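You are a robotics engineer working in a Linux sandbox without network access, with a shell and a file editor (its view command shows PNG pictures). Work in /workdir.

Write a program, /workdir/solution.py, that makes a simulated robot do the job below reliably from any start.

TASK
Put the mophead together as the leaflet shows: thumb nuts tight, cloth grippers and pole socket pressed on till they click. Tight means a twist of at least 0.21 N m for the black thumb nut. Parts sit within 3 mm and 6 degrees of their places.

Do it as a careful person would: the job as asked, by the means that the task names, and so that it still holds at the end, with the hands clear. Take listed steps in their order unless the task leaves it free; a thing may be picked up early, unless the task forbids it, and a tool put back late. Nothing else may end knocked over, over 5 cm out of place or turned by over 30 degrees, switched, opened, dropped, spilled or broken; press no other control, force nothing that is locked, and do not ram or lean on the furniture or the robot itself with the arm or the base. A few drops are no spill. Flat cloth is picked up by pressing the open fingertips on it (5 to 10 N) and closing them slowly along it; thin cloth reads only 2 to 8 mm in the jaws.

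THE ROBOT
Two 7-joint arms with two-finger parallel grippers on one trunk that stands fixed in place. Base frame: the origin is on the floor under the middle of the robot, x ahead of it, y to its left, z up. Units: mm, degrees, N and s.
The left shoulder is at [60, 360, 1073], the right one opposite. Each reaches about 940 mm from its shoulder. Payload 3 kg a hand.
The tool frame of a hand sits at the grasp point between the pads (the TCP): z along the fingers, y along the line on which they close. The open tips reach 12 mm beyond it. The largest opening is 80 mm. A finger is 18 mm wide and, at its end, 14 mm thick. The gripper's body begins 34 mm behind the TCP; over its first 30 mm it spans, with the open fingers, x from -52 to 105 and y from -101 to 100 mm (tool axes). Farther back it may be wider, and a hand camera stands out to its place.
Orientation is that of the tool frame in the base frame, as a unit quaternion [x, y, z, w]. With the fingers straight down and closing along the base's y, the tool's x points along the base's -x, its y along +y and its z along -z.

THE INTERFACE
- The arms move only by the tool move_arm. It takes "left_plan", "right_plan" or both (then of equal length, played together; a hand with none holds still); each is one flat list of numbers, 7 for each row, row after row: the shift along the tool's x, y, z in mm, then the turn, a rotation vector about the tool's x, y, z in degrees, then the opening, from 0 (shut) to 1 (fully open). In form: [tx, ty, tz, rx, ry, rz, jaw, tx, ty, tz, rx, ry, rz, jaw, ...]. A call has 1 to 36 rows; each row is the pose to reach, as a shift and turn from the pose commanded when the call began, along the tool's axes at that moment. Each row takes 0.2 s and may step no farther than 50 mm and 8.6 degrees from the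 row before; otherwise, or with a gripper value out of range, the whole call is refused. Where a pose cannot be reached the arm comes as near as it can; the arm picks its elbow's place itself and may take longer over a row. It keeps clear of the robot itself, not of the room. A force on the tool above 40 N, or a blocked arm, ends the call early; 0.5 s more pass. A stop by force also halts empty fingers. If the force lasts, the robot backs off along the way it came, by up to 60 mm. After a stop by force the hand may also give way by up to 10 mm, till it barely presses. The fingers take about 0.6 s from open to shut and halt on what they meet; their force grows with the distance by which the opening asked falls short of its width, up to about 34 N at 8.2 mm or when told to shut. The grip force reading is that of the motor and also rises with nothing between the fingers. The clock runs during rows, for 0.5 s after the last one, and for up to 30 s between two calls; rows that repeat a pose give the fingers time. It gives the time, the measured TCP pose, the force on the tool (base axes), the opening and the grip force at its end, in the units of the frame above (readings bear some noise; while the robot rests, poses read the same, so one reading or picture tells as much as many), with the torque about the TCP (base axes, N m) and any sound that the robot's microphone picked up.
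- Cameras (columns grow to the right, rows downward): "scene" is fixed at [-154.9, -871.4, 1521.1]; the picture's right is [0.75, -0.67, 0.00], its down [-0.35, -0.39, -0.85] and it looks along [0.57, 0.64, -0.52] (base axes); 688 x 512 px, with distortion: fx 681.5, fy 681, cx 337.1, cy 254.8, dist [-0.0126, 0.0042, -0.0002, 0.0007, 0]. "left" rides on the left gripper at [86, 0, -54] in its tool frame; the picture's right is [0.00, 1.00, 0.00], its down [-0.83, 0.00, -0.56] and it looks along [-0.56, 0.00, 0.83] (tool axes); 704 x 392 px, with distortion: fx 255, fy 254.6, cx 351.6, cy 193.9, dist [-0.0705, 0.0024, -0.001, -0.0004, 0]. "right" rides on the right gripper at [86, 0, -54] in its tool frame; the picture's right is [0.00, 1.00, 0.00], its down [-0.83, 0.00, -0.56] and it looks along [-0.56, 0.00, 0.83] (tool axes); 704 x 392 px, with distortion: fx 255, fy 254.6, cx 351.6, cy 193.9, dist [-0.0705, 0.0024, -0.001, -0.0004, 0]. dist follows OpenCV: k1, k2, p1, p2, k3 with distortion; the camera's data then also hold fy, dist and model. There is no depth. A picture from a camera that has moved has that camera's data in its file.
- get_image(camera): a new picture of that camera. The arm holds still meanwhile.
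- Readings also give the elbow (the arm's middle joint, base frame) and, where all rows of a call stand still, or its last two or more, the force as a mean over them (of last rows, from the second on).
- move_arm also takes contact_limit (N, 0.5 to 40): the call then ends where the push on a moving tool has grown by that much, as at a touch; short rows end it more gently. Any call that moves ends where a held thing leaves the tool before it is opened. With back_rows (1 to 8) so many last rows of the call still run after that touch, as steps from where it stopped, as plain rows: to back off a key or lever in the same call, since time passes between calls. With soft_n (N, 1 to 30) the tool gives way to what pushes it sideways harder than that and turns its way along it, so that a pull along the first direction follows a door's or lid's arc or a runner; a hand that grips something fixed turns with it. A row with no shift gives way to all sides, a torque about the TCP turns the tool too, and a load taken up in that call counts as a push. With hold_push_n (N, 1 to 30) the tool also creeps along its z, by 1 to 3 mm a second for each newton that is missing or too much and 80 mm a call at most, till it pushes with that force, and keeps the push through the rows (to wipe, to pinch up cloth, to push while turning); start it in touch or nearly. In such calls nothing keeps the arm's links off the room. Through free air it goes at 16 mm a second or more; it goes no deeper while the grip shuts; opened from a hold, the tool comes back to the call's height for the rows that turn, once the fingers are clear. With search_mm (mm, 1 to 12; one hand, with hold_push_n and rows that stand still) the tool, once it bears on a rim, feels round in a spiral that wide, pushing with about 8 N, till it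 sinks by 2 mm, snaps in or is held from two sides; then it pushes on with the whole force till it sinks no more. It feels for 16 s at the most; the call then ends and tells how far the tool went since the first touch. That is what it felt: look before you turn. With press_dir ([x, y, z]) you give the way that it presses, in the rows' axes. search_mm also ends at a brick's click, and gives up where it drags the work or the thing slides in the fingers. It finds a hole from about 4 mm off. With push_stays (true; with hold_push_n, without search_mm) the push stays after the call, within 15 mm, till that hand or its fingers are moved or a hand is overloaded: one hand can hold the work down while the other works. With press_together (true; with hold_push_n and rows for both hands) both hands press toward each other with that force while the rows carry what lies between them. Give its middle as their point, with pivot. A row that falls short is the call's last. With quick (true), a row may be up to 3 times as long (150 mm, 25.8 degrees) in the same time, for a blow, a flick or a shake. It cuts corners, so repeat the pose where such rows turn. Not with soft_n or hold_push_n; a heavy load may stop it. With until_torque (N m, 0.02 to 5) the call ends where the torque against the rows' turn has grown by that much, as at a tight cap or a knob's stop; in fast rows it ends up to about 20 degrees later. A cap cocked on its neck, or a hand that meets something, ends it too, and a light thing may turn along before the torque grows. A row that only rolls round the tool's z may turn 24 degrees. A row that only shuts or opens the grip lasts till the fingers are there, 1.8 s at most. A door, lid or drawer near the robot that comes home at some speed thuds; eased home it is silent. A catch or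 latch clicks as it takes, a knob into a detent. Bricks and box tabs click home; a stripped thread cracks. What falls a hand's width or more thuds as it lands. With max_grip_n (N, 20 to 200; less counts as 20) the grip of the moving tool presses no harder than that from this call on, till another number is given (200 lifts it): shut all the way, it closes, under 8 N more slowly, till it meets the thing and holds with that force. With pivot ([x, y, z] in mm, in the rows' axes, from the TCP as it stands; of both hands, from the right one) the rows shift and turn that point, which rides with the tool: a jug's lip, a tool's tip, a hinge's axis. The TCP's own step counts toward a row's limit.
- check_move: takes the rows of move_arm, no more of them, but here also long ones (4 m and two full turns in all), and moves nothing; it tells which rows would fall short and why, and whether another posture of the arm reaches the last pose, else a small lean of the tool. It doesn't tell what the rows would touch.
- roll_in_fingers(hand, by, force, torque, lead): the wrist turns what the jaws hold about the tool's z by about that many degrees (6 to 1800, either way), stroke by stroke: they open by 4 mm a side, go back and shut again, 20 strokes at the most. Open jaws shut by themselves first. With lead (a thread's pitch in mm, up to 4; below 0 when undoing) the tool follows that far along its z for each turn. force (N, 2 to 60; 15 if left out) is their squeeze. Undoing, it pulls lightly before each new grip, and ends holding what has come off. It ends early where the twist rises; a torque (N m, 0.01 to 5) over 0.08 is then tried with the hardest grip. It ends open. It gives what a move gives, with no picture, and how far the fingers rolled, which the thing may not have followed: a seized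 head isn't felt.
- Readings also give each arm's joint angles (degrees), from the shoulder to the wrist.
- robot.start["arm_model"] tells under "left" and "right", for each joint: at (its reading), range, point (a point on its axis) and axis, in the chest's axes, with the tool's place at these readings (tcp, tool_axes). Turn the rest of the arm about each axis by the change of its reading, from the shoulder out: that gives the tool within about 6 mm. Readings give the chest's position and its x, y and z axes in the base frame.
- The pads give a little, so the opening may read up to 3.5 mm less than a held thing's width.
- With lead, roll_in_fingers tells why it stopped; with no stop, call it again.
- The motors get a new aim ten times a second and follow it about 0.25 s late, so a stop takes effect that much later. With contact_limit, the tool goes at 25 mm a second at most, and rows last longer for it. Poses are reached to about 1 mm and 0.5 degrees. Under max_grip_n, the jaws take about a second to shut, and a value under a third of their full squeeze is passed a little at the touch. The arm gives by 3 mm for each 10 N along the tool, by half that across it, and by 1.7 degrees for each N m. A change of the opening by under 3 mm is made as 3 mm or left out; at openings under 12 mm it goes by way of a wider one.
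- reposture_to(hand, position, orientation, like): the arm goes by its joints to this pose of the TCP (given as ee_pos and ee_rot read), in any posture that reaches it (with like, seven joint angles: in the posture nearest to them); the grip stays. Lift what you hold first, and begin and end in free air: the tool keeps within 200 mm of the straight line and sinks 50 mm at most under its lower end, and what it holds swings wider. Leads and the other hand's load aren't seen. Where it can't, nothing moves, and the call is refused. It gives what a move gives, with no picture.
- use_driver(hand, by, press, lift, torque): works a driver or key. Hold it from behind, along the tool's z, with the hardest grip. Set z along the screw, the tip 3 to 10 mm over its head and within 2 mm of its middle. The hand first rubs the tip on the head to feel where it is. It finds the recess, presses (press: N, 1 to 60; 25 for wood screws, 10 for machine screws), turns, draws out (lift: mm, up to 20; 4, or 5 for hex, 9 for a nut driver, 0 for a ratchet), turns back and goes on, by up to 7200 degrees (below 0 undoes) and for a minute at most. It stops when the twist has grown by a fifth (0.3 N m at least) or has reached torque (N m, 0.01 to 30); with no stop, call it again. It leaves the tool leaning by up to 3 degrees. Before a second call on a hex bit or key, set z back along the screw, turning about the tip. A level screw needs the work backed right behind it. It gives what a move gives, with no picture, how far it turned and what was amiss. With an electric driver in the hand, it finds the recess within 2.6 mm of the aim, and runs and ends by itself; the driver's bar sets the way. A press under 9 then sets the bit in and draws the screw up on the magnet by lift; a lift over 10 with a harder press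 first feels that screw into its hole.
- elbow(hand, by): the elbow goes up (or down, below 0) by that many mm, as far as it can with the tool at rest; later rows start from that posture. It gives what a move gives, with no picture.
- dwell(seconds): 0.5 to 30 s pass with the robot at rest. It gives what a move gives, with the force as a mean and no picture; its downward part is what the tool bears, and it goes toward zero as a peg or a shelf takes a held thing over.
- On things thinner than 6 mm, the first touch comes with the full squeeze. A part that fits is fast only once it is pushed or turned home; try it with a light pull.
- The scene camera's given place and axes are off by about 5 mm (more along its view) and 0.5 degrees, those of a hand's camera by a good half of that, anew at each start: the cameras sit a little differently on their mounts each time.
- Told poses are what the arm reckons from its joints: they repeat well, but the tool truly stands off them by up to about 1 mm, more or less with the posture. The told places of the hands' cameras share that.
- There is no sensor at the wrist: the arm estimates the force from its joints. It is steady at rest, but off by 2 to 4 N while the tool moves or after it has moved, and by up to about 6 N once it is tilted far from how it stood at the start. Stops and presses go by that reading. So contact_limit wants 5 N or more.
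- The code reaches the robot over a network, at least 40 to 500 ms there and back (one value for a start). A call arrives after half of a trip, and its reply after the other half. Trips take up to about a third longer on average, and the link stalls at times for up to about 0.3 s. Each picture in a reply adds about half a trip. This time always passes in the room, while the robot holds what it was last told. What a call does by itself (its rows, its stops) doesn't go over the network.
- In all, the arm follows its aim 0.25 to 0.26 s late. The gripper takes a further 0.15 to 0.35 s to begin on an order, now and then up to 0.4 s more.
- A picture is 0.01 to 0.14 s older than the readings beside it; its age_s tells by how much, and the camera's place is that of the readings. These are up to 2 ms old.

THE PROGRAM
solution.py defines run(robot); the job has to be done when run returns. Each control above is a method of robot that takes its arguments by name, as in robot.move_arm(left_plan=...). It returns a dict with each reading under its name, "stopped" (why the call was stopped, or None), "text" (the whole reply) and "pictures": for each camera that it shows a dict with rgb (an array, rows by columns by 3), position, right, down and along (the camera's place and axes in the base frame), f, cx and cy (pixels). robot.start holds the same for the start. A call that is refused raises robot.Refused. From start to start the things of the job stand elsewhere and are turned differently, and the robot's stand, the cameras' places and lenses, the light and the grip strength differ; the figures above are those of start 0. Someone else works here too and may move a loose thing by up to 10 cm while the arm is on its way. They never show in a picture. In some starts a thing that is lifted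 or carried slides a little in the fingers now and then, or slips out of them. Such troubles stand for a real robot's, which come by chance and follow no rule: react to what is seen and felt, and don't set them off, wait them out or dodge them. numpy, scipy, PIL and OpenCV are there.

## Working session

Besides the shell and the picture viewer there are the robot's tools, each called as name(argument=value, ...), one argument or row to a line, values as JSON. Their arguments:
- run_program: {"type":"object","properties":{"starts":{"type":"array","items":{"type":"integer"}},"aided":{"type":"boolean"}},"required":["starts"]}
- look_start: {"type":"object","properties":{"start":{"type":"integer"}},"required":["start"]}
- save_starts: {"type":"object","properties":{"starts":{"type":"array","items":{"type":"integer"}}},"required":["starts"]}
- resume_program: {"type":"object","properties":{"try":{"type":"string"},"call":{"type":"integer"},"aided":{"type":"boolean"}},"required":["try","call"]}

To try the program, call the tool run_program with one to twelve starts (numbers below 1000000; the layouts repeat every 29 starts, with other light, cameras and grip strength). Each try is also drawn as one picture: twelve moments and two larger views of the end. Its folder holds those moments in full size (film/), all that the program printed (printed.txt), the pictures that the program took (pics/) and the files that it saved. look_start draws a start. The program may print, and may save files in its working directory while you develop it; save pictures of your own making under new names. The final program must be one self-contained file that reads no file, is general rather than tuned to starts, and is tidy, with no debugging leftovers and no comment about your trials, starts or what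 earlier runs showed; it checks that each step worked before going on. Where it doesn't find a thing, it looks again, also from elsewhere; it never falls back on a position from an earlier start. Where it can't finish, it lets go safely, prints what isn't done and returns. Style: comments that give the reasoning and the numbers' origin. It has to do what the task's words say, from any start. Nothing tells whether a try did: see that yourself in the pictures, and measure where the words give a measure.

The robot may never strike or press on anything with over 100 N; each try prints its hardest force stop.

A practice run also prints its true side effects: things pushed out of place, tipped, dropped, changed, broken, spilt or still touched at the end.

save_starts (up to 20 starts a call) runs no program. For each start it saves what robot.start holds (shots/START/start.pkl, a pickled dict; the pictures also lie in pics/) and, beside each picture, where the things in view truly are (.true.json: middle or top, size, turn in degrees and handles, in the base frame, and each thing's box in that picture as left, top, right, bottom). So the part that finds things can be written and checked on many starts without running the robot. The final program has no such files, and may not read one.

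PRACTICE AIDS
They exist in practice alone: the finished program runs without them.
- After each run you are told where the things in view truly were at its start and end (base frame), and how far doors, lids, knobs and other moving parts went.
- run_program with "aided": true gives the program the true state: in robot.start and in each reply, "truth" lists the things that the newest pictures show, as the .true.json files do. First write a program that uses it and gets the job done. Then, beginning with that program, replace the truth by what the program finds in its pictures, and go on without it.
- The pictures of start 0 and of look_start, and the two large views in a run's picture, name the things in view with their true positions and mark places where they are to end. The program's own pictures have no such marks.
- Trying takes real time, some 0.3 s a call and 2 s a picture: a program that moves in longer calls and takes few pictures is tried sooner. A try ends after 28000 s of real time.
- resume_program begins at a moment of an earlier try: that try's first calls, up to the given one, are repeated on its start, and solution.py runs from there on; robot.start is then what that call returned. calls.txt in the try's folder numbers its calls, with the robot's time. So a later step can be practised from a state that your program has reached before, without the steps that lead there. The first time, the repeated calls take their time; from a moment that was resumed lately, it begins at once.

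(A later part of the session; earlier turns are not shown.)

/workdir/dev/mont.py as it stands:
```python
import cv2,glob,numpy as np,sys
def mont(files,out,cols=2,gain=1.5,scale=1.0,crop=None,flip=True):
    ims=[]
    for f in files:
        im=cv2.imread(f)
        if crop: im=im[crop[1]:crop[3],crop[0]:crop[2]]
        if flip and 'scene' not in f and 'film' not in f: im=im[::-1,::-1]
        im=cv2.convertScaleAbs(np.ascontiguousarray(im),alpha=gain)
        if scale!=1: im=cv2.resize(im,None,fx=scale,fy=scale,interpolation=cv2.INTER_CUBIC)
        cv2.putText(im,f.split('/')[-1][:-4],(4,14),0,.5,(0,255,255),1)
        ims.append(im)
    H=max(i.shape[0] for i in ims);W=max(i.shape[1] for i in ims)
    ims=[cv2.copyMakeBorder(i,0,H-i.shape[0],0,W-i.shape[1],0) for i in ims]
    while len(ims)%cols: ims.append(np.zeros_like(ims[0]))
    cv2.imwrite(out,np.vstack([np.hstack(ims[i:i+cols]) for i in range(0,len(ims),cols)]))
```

View /workdir/pics/a.png

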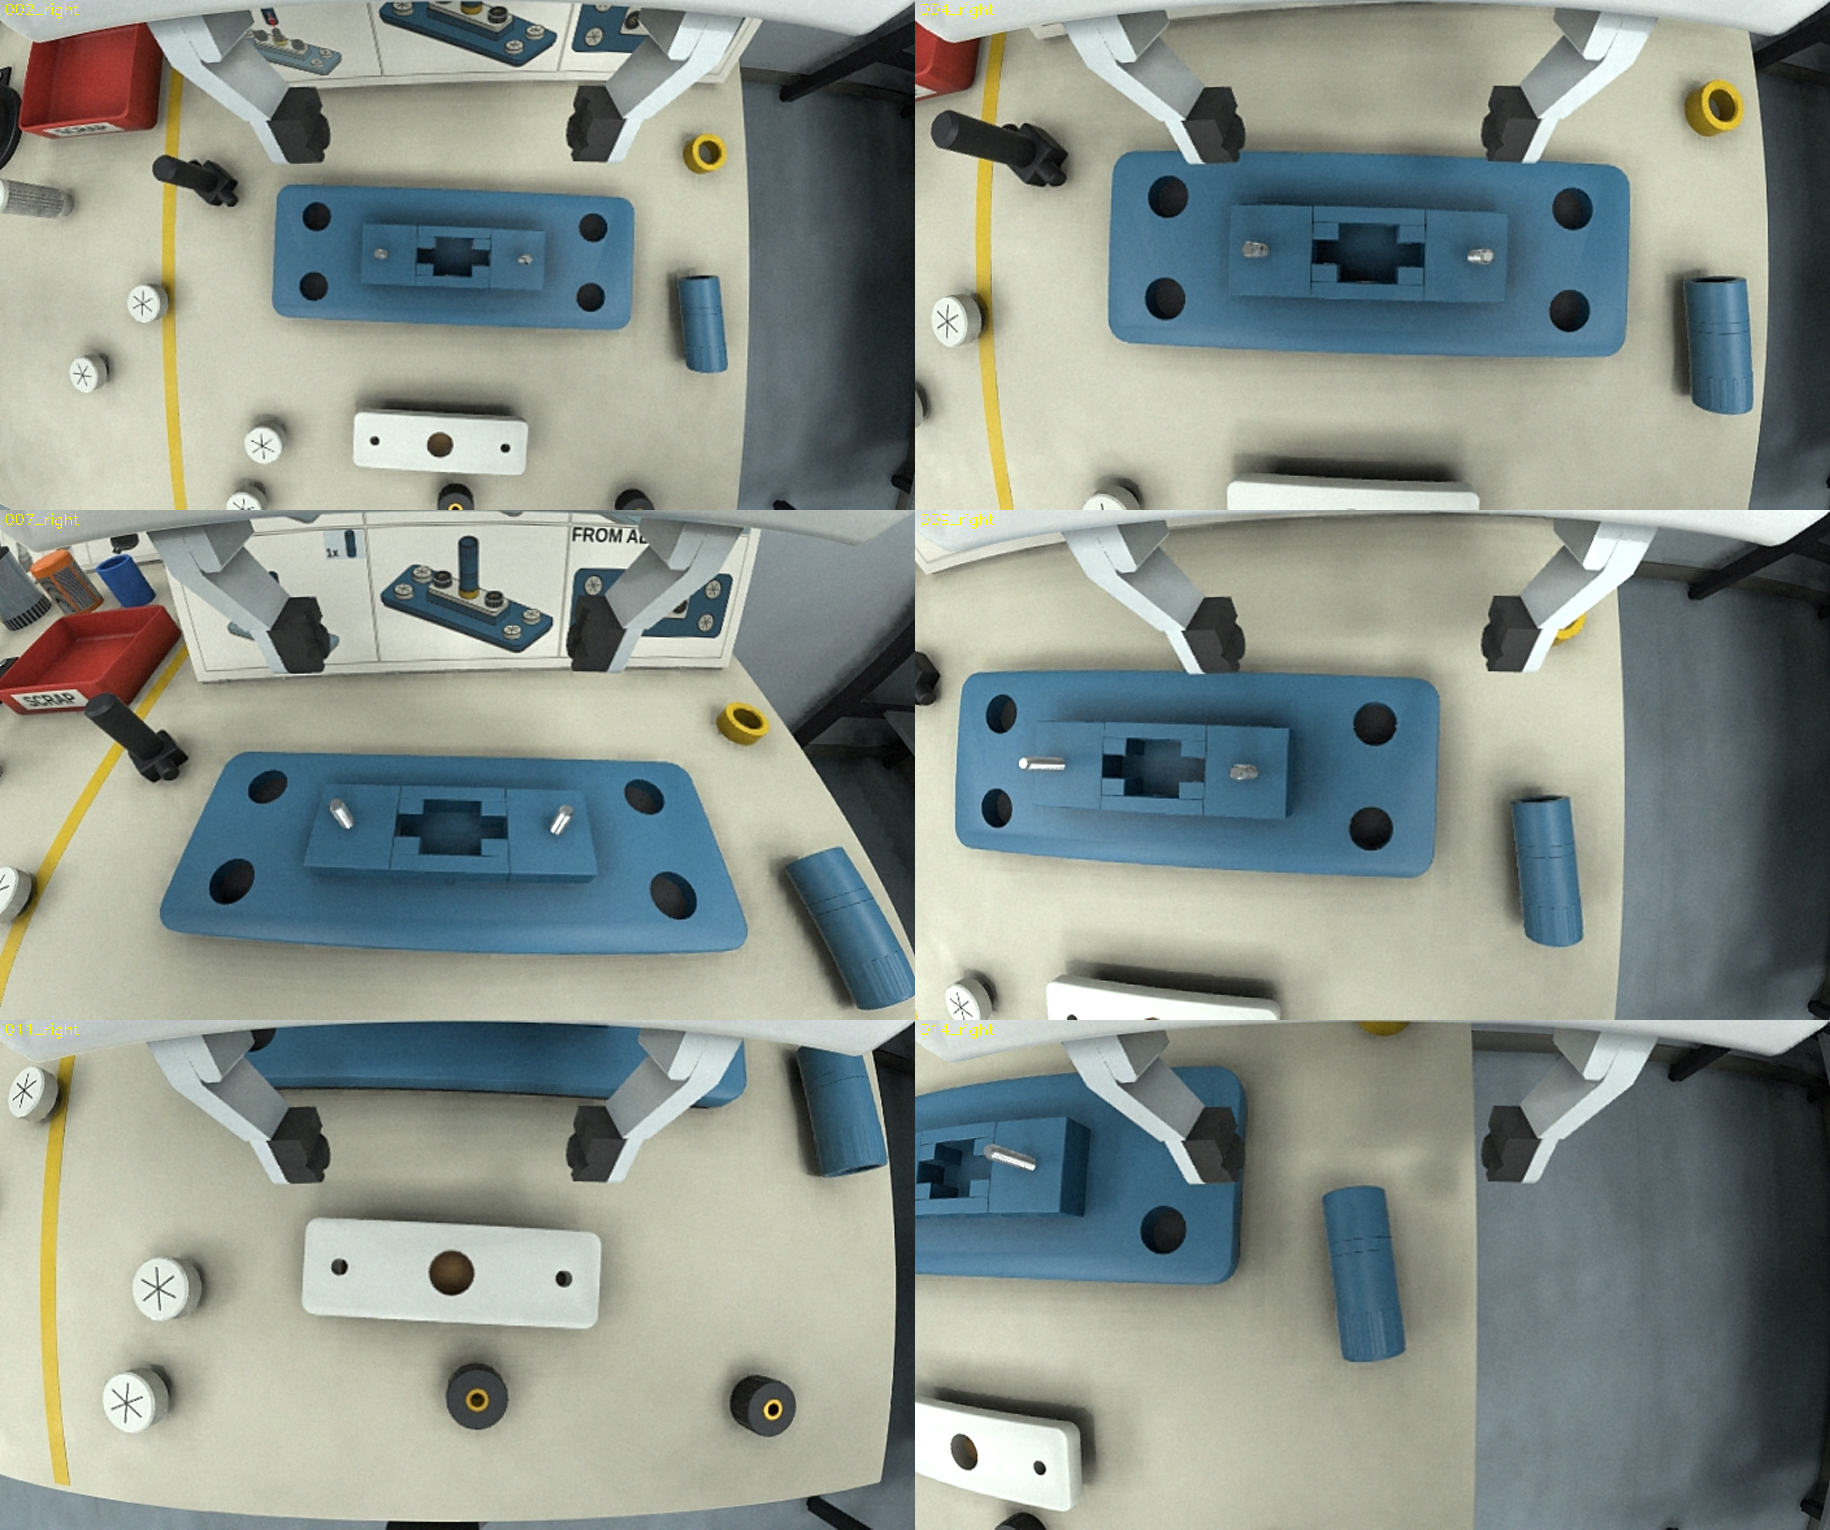

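View /workdir/pics/b.png

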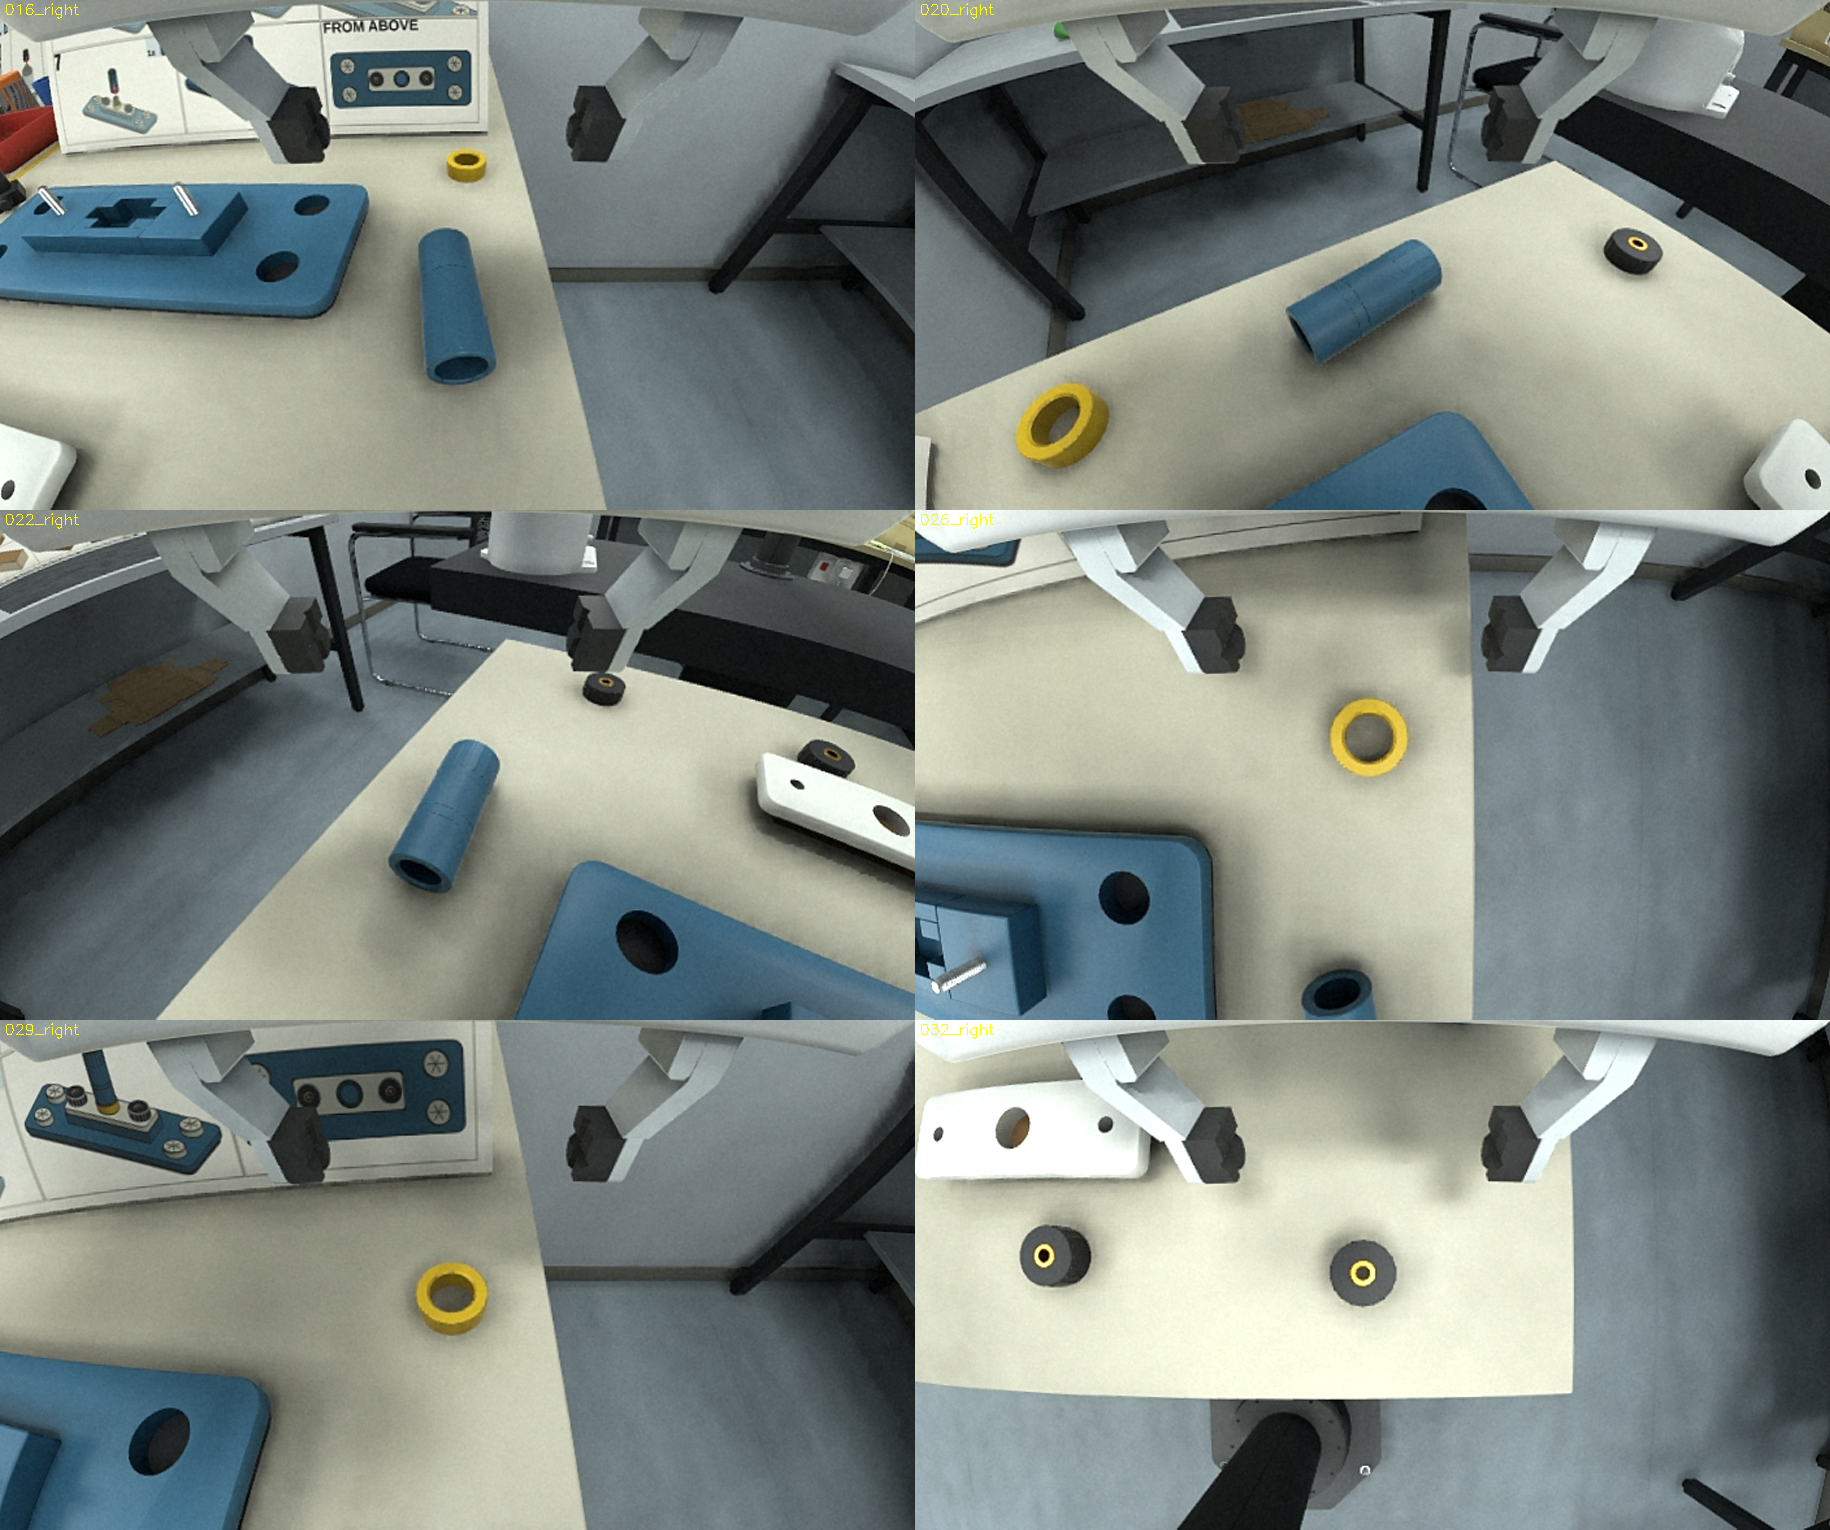

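View /workdir/pics/c.png

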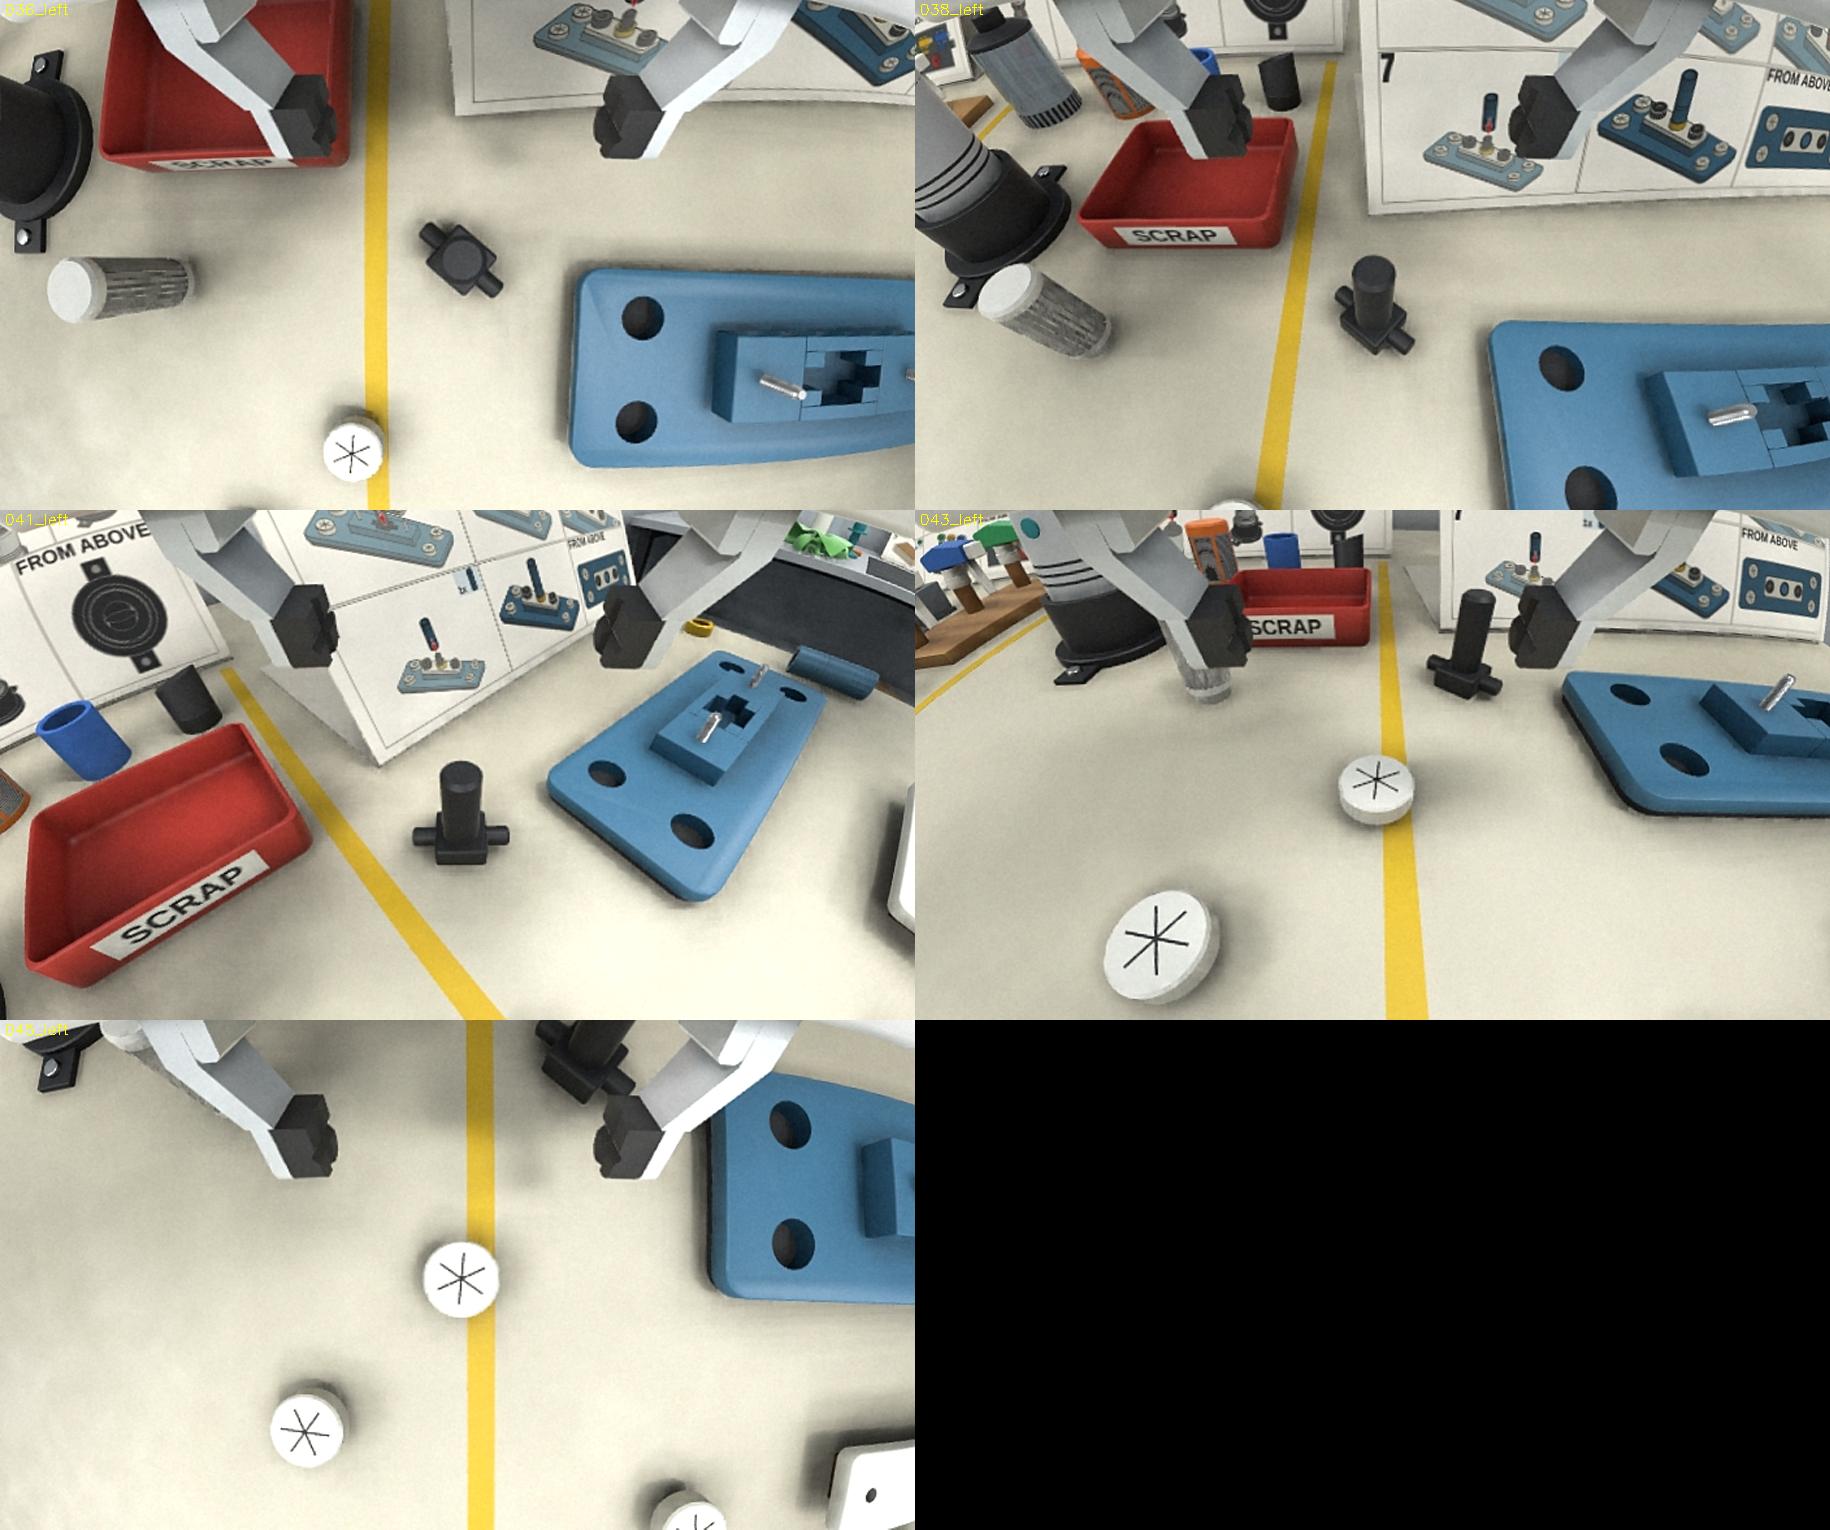

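```bash
cd /workdir; cat > dev/truth.py <<'EOF'
import json,pickle,numpy as np
def truth(s):
    T={}
    for c in ['scene','left','right']:
        for t in json.load(open(f'/workdir/shots/{s}/pics/000_{c}.true.json'))['things']:
            T[(t['name'],tuple(t['centre']))]=t
    return list(T.values())
EOF
python3 -c "
import sys;sys.path.insert(0,'dev')
from truth import *
import cv2
tiles=[];sizes={}
for s in range(29):
    T=truth(s)
    im=np.full((330,400,3),255,np.uint8)
    def P(x,y): return (int(200-y*.4+20),int(330-(x-200)*.42))
    for t in T:
        sizes.setdefault(t['name'],set()).add((tuple(t['size']),t['tilt'],tuple(t['foot_top_z'])))
        c=np.array(t['centre'][:2]);a=np.radians(t['yaw']);sx,sy=t['size'][:2]
        if t['name']=='pole socket': sx=70
        u=np.array([np.cos(a),np.sin(a)]);v=np.array([-u[1],u[0]])
        pts=np.array([P(*(c+u*i*sx/2+v*j*sy/2)) for i,j in[(1,1),(1,-1),(-1,-1),(-1,1)]])
        col={'mop frame':(200,100,0),'pole socket':(255,0,0),'black thumb nut':(0,0,0),'cloth gripper':(0,160,0),'yellow marker ring':(0,200,255),'swivel post':(200,0,200),'keeper plate':(100,100,100)}.get(t['name'],(0,0,255))
        cv2.polylines(im,[pts],True,col,1 if col==(0,0,255) else 2)
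        if t['name']=='pole socket': cv2.line(im,P(*c),P(*(c+u*55)),col,1)
    cv2.line(im,P(200,0),P(240,0),(0,0,0),1)
    cv2.putText(im,str(s),(5,320),0,.7,(0,0,0),2); cv2.rectangle(im,(0,0),(399,329),(0,0,0))
    tiles.append(im)
    n=[t['name'] for t in T]
    G={t['name']:t for t in T}
    F=G['mop frame'];L=G.get('mophead leaflet',{'centre':0,'yaw':0})
    print(s,n.count('cloth gripper'),n.count('black thumb nut'),'F',F['centre'][:2],F['yaw'],'L',L['centre'],L['yaw'],'S',G.get('pole socket',{}).get('centre'),G.get('pole socket',{}).get('yaw'),'K',G['keeper plate']['centre'][:2],G['keeper plate']['yaw'],G.get('new filter',{}).get('centre'))
tiles.append(tiles[0]*0)
cv2.imwrite('pics/a.png',np.vstack([np.hstack(tiles[i:i+5]) for i in range(0,30,5)]))
for k,v in sizes.items():print(k,v)
"
```

```text
0 4 2 F [603.0, -53.0] -92.0 L [837.0, -63.0, 873.0] -88.0 S [553.0, -245.0, 754.0] -173.0 K [465.0, -43.0] -93.0 [650.0, 290.0, 770.0]
1 4 2 F [483.0, 62.0] -91.0 L [744.0, 65.0, 873.0] -89.0 S [589.0, 54.0, 754.0] -35.0 K [370.0, 102.0] -91.0 [550.0, 390.0, 770.0]
2 4 2 F [524.0, 119.0] -93.0 L [802.0, 82.0, 873.0] -91.0 S [333.0, 36.0, 754.0] -101.0 K [410.0, 102.0] -96.0 [600.0, 440.0, 770.0]
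3 4 2 F [590.0, 5.0] -90.0 L [844.0, 11.0, 873.0] -90.0 S [695.0, -23.0, 754.0] -38.0 K [479.0, -18.0] -90.0 [650.0, 340.0, 770.0]
4 4 2 F [558.0, 35.0] 97.0 L [778.0, 30.0, 873.0] -90.0 S [573.0, -158.0, 754.0] -79.0 K [400.0, 38.0] -88.0 [600.0, 390.0, 770.0]
5 4 2 F [530.0, -65.0] -84.0 L 0 0 S [458.0, -301.0, 754.0] -153.0 K [416.0, -119.0] -98.0 [600.0, 240.0, 770.0]
6 4 2 F [643.0, -85.0] 90.0 L [837.0, -39.0, 873.0] -88.0 S [508.0, -233.0, 754.0] -49.0 K [460.0, -45.0] -90.0 [650.0, 290.0, 770.0]
7 4 2 F [630.0, -4.0] -88.0 L [896.0, 3.0, 873.0] -88.0 S [738.0, -187.0, 754.0] -21.0 K [481.0, -40.0] -119.0 [700.0, 340.0, 770.0]
8 4 2 F [575.0, -51.0] 76.0 L [793.0, -44.0, 873.0] -86.0 S [427.0, -109.0, 754.0] 114.0 K [392.0, 48.0] -73.0 [600.0, 290.0, 770.0]
9 4 2 F [458.0, -22.0] -90.0 L [739.0, -44.0, 873.0] -88.0 S [292.0, -174.0, 754.0] 125.0 K [369.0, -123.0] -89.0 [550.0, 290.0, 770.0]
10 4 2 F [521.0, -60.0] 98.0 L 0 0 S [314.0, -125.0, 754.0] -142.0 K [408.0, 8.0] -90.0 [600.0, 340.0, 770.0]
11 4 2 F [514.0, -97.0] -98.0 L [794.0, -116.0, 873.0] -93.0 S [647.0, -76.0, 754.0] 85.0 K [399.0, -91.0] -89.0 [600.0, 240.0, 770.0]
12 4 2 F [625.0, 61.0] 89.0 L [879.0, -9.0, 873.0] -91.0 S [497.0, -170.0, 754.0] 75.0 K [520.0, -45.0] -77.0 [650.0, 340.0, 770.0]
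13 4 2 F [454.0, -113.0] -93.0 L [770.0, -120.0, 873.0] -88.0 S [528.0, -314.0, 754.0] 86.0 K [348.0, -85.0] -88.0 [550.0, 240.0, 770.0]
14 4 2 F [487.0, 25.0] -85.0 L 0 0 S [329.0, 132.0, 754.0] 47.0 K [378.0, -25.0] -94.0 [550.0, 340.0, 770.0]
15 4 2 F [490.0, -45.0] -90.0 L 0 0 S [397.0, 5.0, 754.0] 70.0 K [363.0, -129.0] -79.0 [550.0, 290.0, 770.0]
16 4 2 F [479.0, 62.0] -83.0 L [752.0, 34.0, 873.0] -92.0 S [600.0, -54.0, 754.0] -106.0 K [347.0, 151.0] -71.0 [550.0, 390.0, 770.0]
17 4 2 F [625.0, 48.0] -100.0 L [910.0, -12.0, 873.0] -93.0 S [514.0, -161.0, 754.0] -54.0 K [495.0, 12.0] -93.0 [700.0, 340.0, 770.0]
18 4 2 F [540.0, 5.0] -90.0 L [793.0, 4.0, 873.0] -92.0 S [643.0, -75.0, 754.0] 117.0 K [413.0, 81.0] -127.0 [600.0, 340.0, 770.0]
19 4 2 F [502.0, 66.0] -89.0 L [767.0, 61.0, 873.0] -89.0 S [376.0, -177.0, 754.0] 44.0 K [390.0, 38.0] -69.0 [600.0, 390.0, 770.0]
20 4 2 F [664.0, 34.0] 81.0 L [865.0, -13.0, 873.0] -87.0 S [526.0, -87.0, 754.0] -100.0 K [458.0, 38.0] -85.0 [650.0, 340.0, 770.0]
21 4 2 F [580.0, 19.0] 100.0 L 0 0 S [406.0, -181.0, 754.0] -39.0 K [471.0, -8.0] -90.0 [650.0, 340.0, 770.0]
22 4 2 F [465.0, -41.0] -92.0 L [761.0, -62.0, 873.0] -92.0 S [330.0, -148.0, 754.0] -172.0 K [343.0, 21.0] -78.0 [550.0, 290.0, 770.0]
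23 4 2 F [495.0, 69.0] -92.0 L [743.0, 52.0, 873.0] -91.0 S [370.0, -18.0, 754.0] 55.0 K [378.0, 110.0] -68.0 [550.0, 390.0, 770.0]
24 4 2 F [532.0, 143.0] -98.0 L 0 0 S [544.0, -47.0, 754.0] 151.0 K [412.0, 53.0] -79.0 [600.0, 440.0, 770.0]
25 4 2 F [526.0, -77.0] -84.0 L 0 0 S [377.0, -153.0, 754.0] 87.0 K [383.0, 25.0] -95.0 [600.0, 290.0, 770.0]
26 4 2 F [486.0, 61.0] -91.0 L 0 0 S [591.0, 26.0, 754.0] 10.0 K [330.0, -8.0] -85.0 [550.0, 390.0, 770.0]
27 4 2 F [586.0, -75.0] -87.0 L [844.0, -66.0, 873.0] -88.0 S [394.0, -162.0, 754.0] -61.0 K [456.0, -38.0] -114.0 [650.0, 290.0, 770.0]
28 4 2 F [476.0, -37.0] -90.0 L [763.0, -61.0, 873.0] -87.0 S [313.0, -254.0, 754.0] -42.0 K [356.0, -132.0] -112.0 [550.0, 290.0, 770.0]
mop frame {((270.0, 100.0, 48.0), 0, (740.0, 788.0))}
swivel post {((49.0, 26.0, 56.0), 0, (740.0, 796.0))}
keeper plate {((128.0, 42.0, 8.0), 0, (752.0, 760.0))}
yellow marker ring {((30.0, 30.0, 12.0), 0, (740.0, 752.0))}
pole socket {((28.0, 28.0, 70.0), 90, (740.0, 768.0))}
black thumb nut {((28.0, 28.0, 12.0), 0, (740.0, 752.0))}
cloth gripper {((30.0, 30.0, 16.0), 0, (740.0, 756.0))}
new filter {((26.0, 26.0, 60.0), 0, (740.0, 800.0))}
wooden rest {((100.0, 24.0, 12.0), 0, (740.0, 752.0))}
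vacuum motor unit {((56.0, 56.0, 121.0), 0, (748.0, 869.0))}
scrap tray {((120.0, 100.0, 30.0), 0, (740.0, 770.0))}
mophead leaflet {((420.0, 193.0, 265.0), 0, (740.0, 1005.0))}
crevice nozzle {((32.0, 32.0, 45.0), 0, (740.0, 785.0))}
foam sleeve {((36.0, 36.0, 44.0), 0, (740.0, 784.0))}
```

View /workdir/pics/a.png

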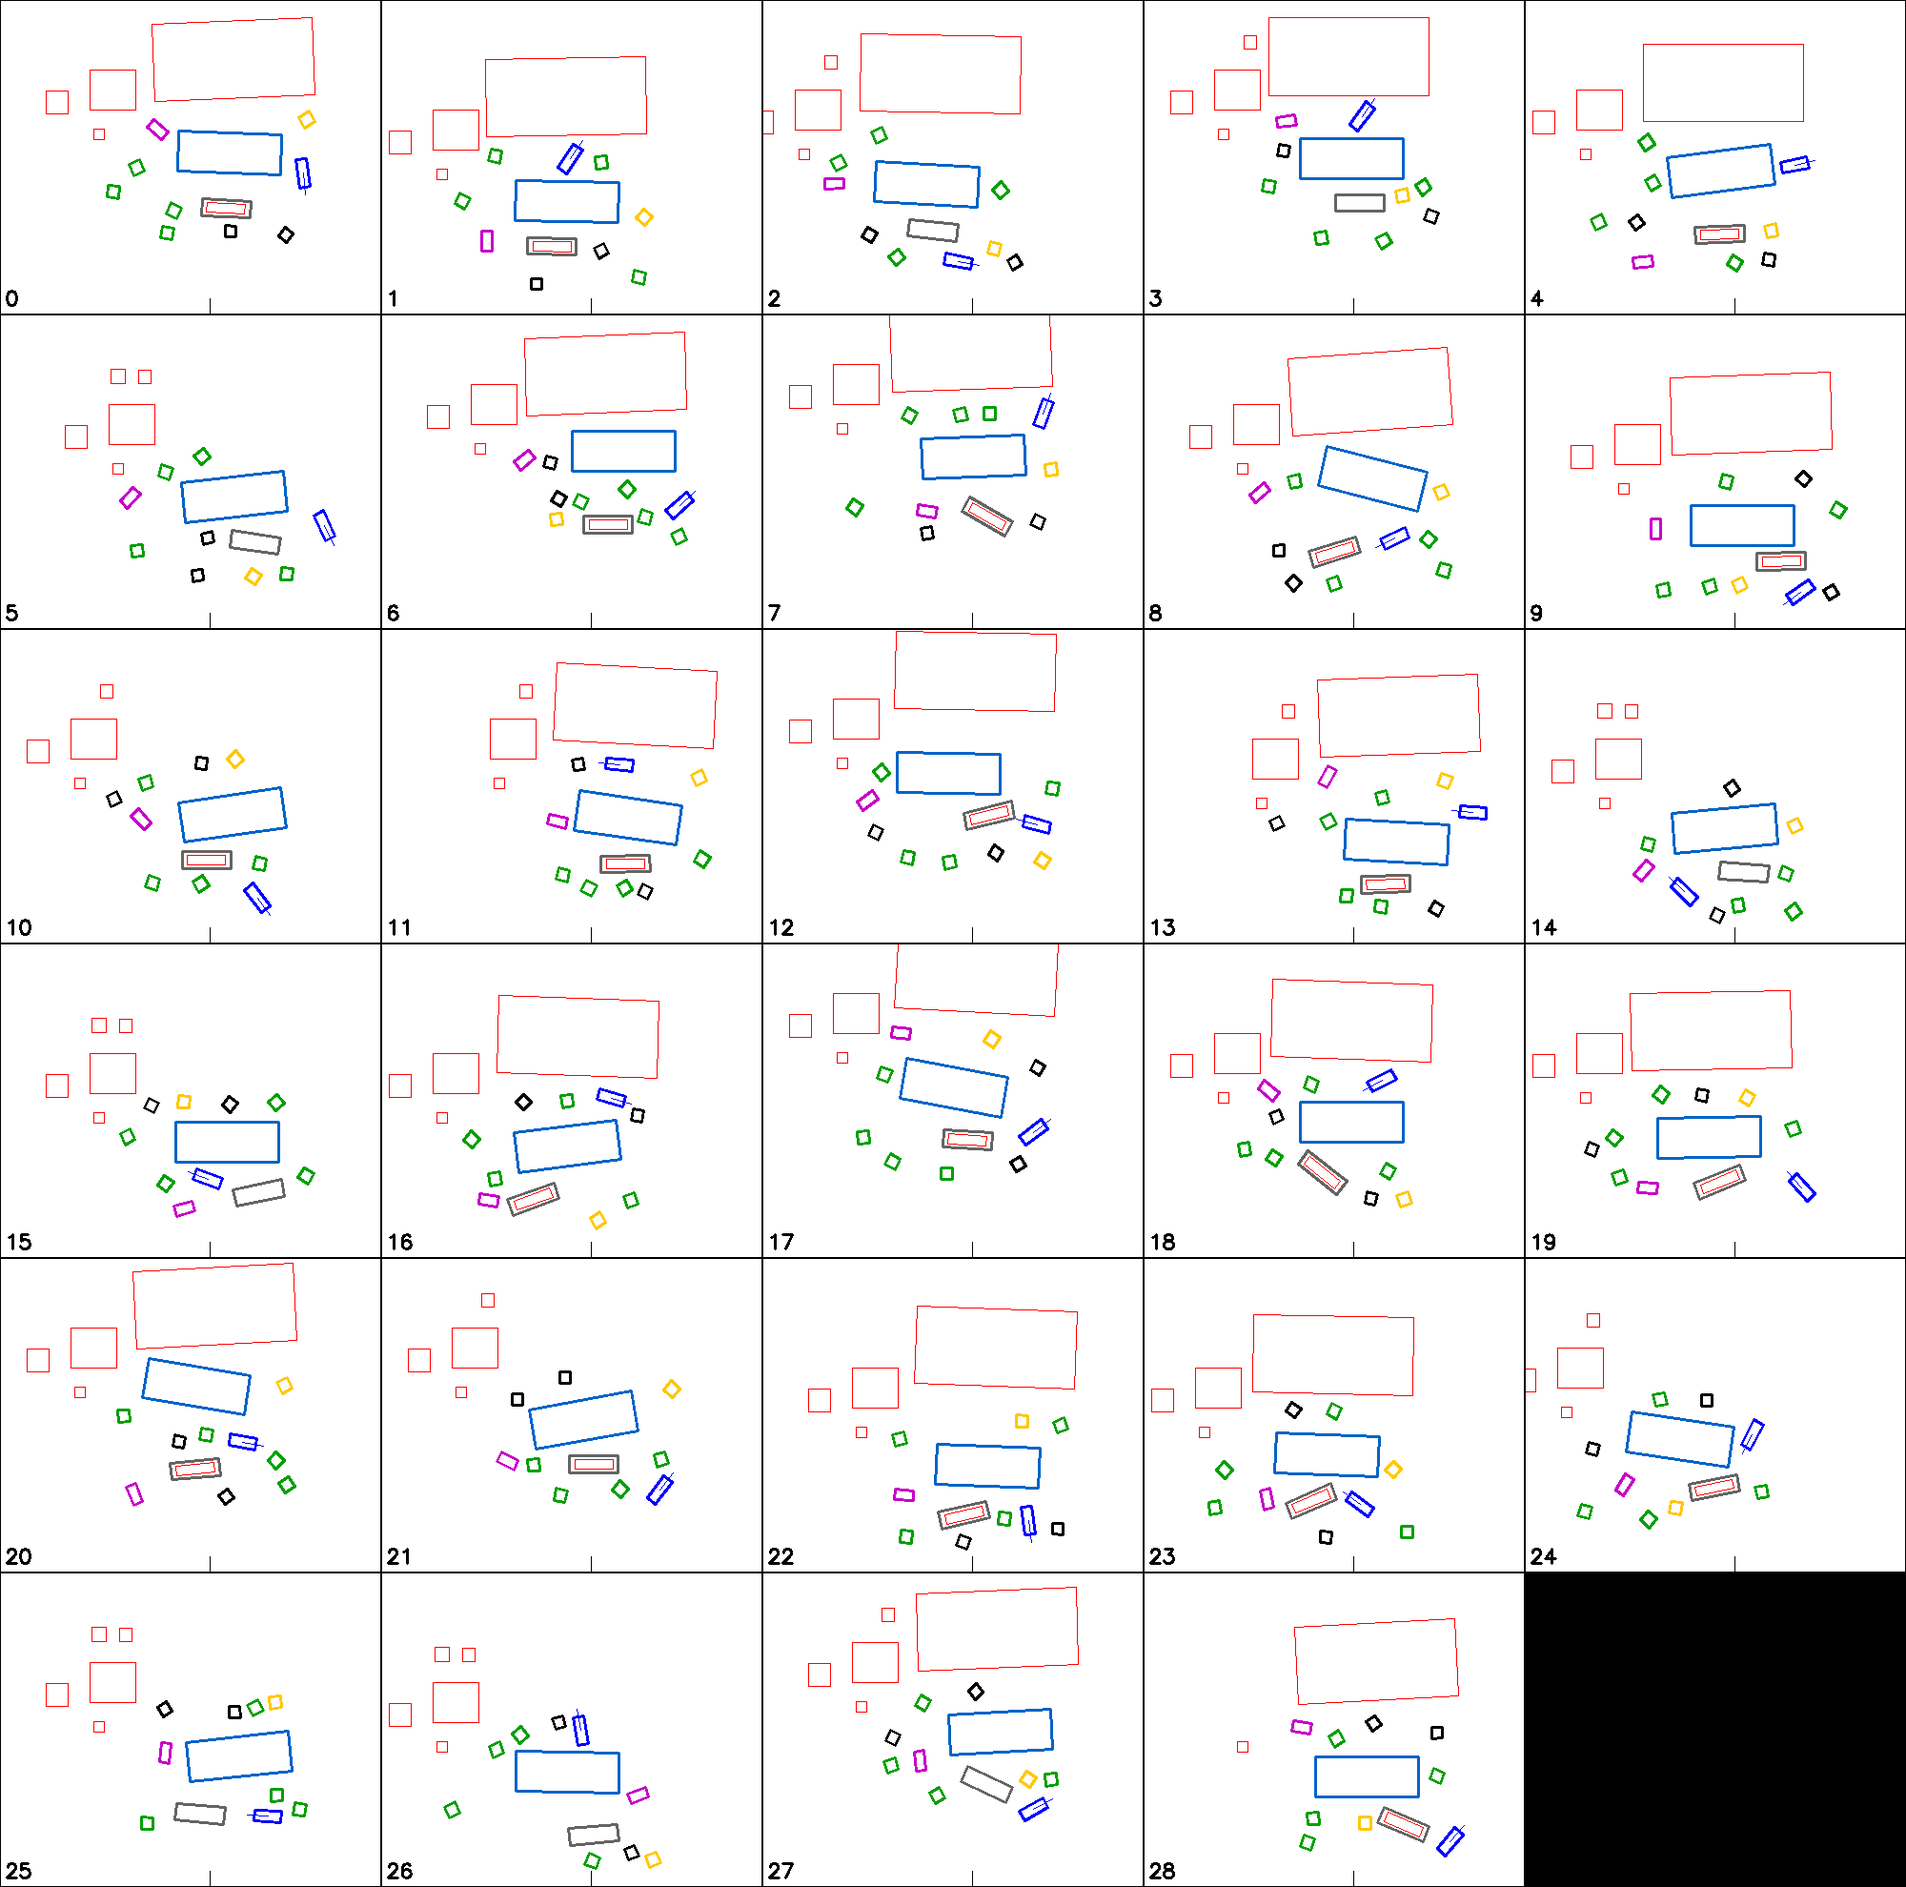

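```bash
cd /workdir; python3 -c "
import sys;sys.path.insert(0,'dev')
from mont import *
ims=[]
for s in range(1,29):
    ims.append(cv2.resize(cv2.imread(f'shots/{s}/pics/000_'+('left' if s%2 else 'right')+'.png')[::-1,::-1],None,fx=.66,fy=.66,interpolation=cv2.INTER_AREA))
cv2.imwrite('pics/a.png',np.vstack([np.hstack(ims[i:i+4]) for i in range(0,28,4)]))
"
```

```text
(no output)
```

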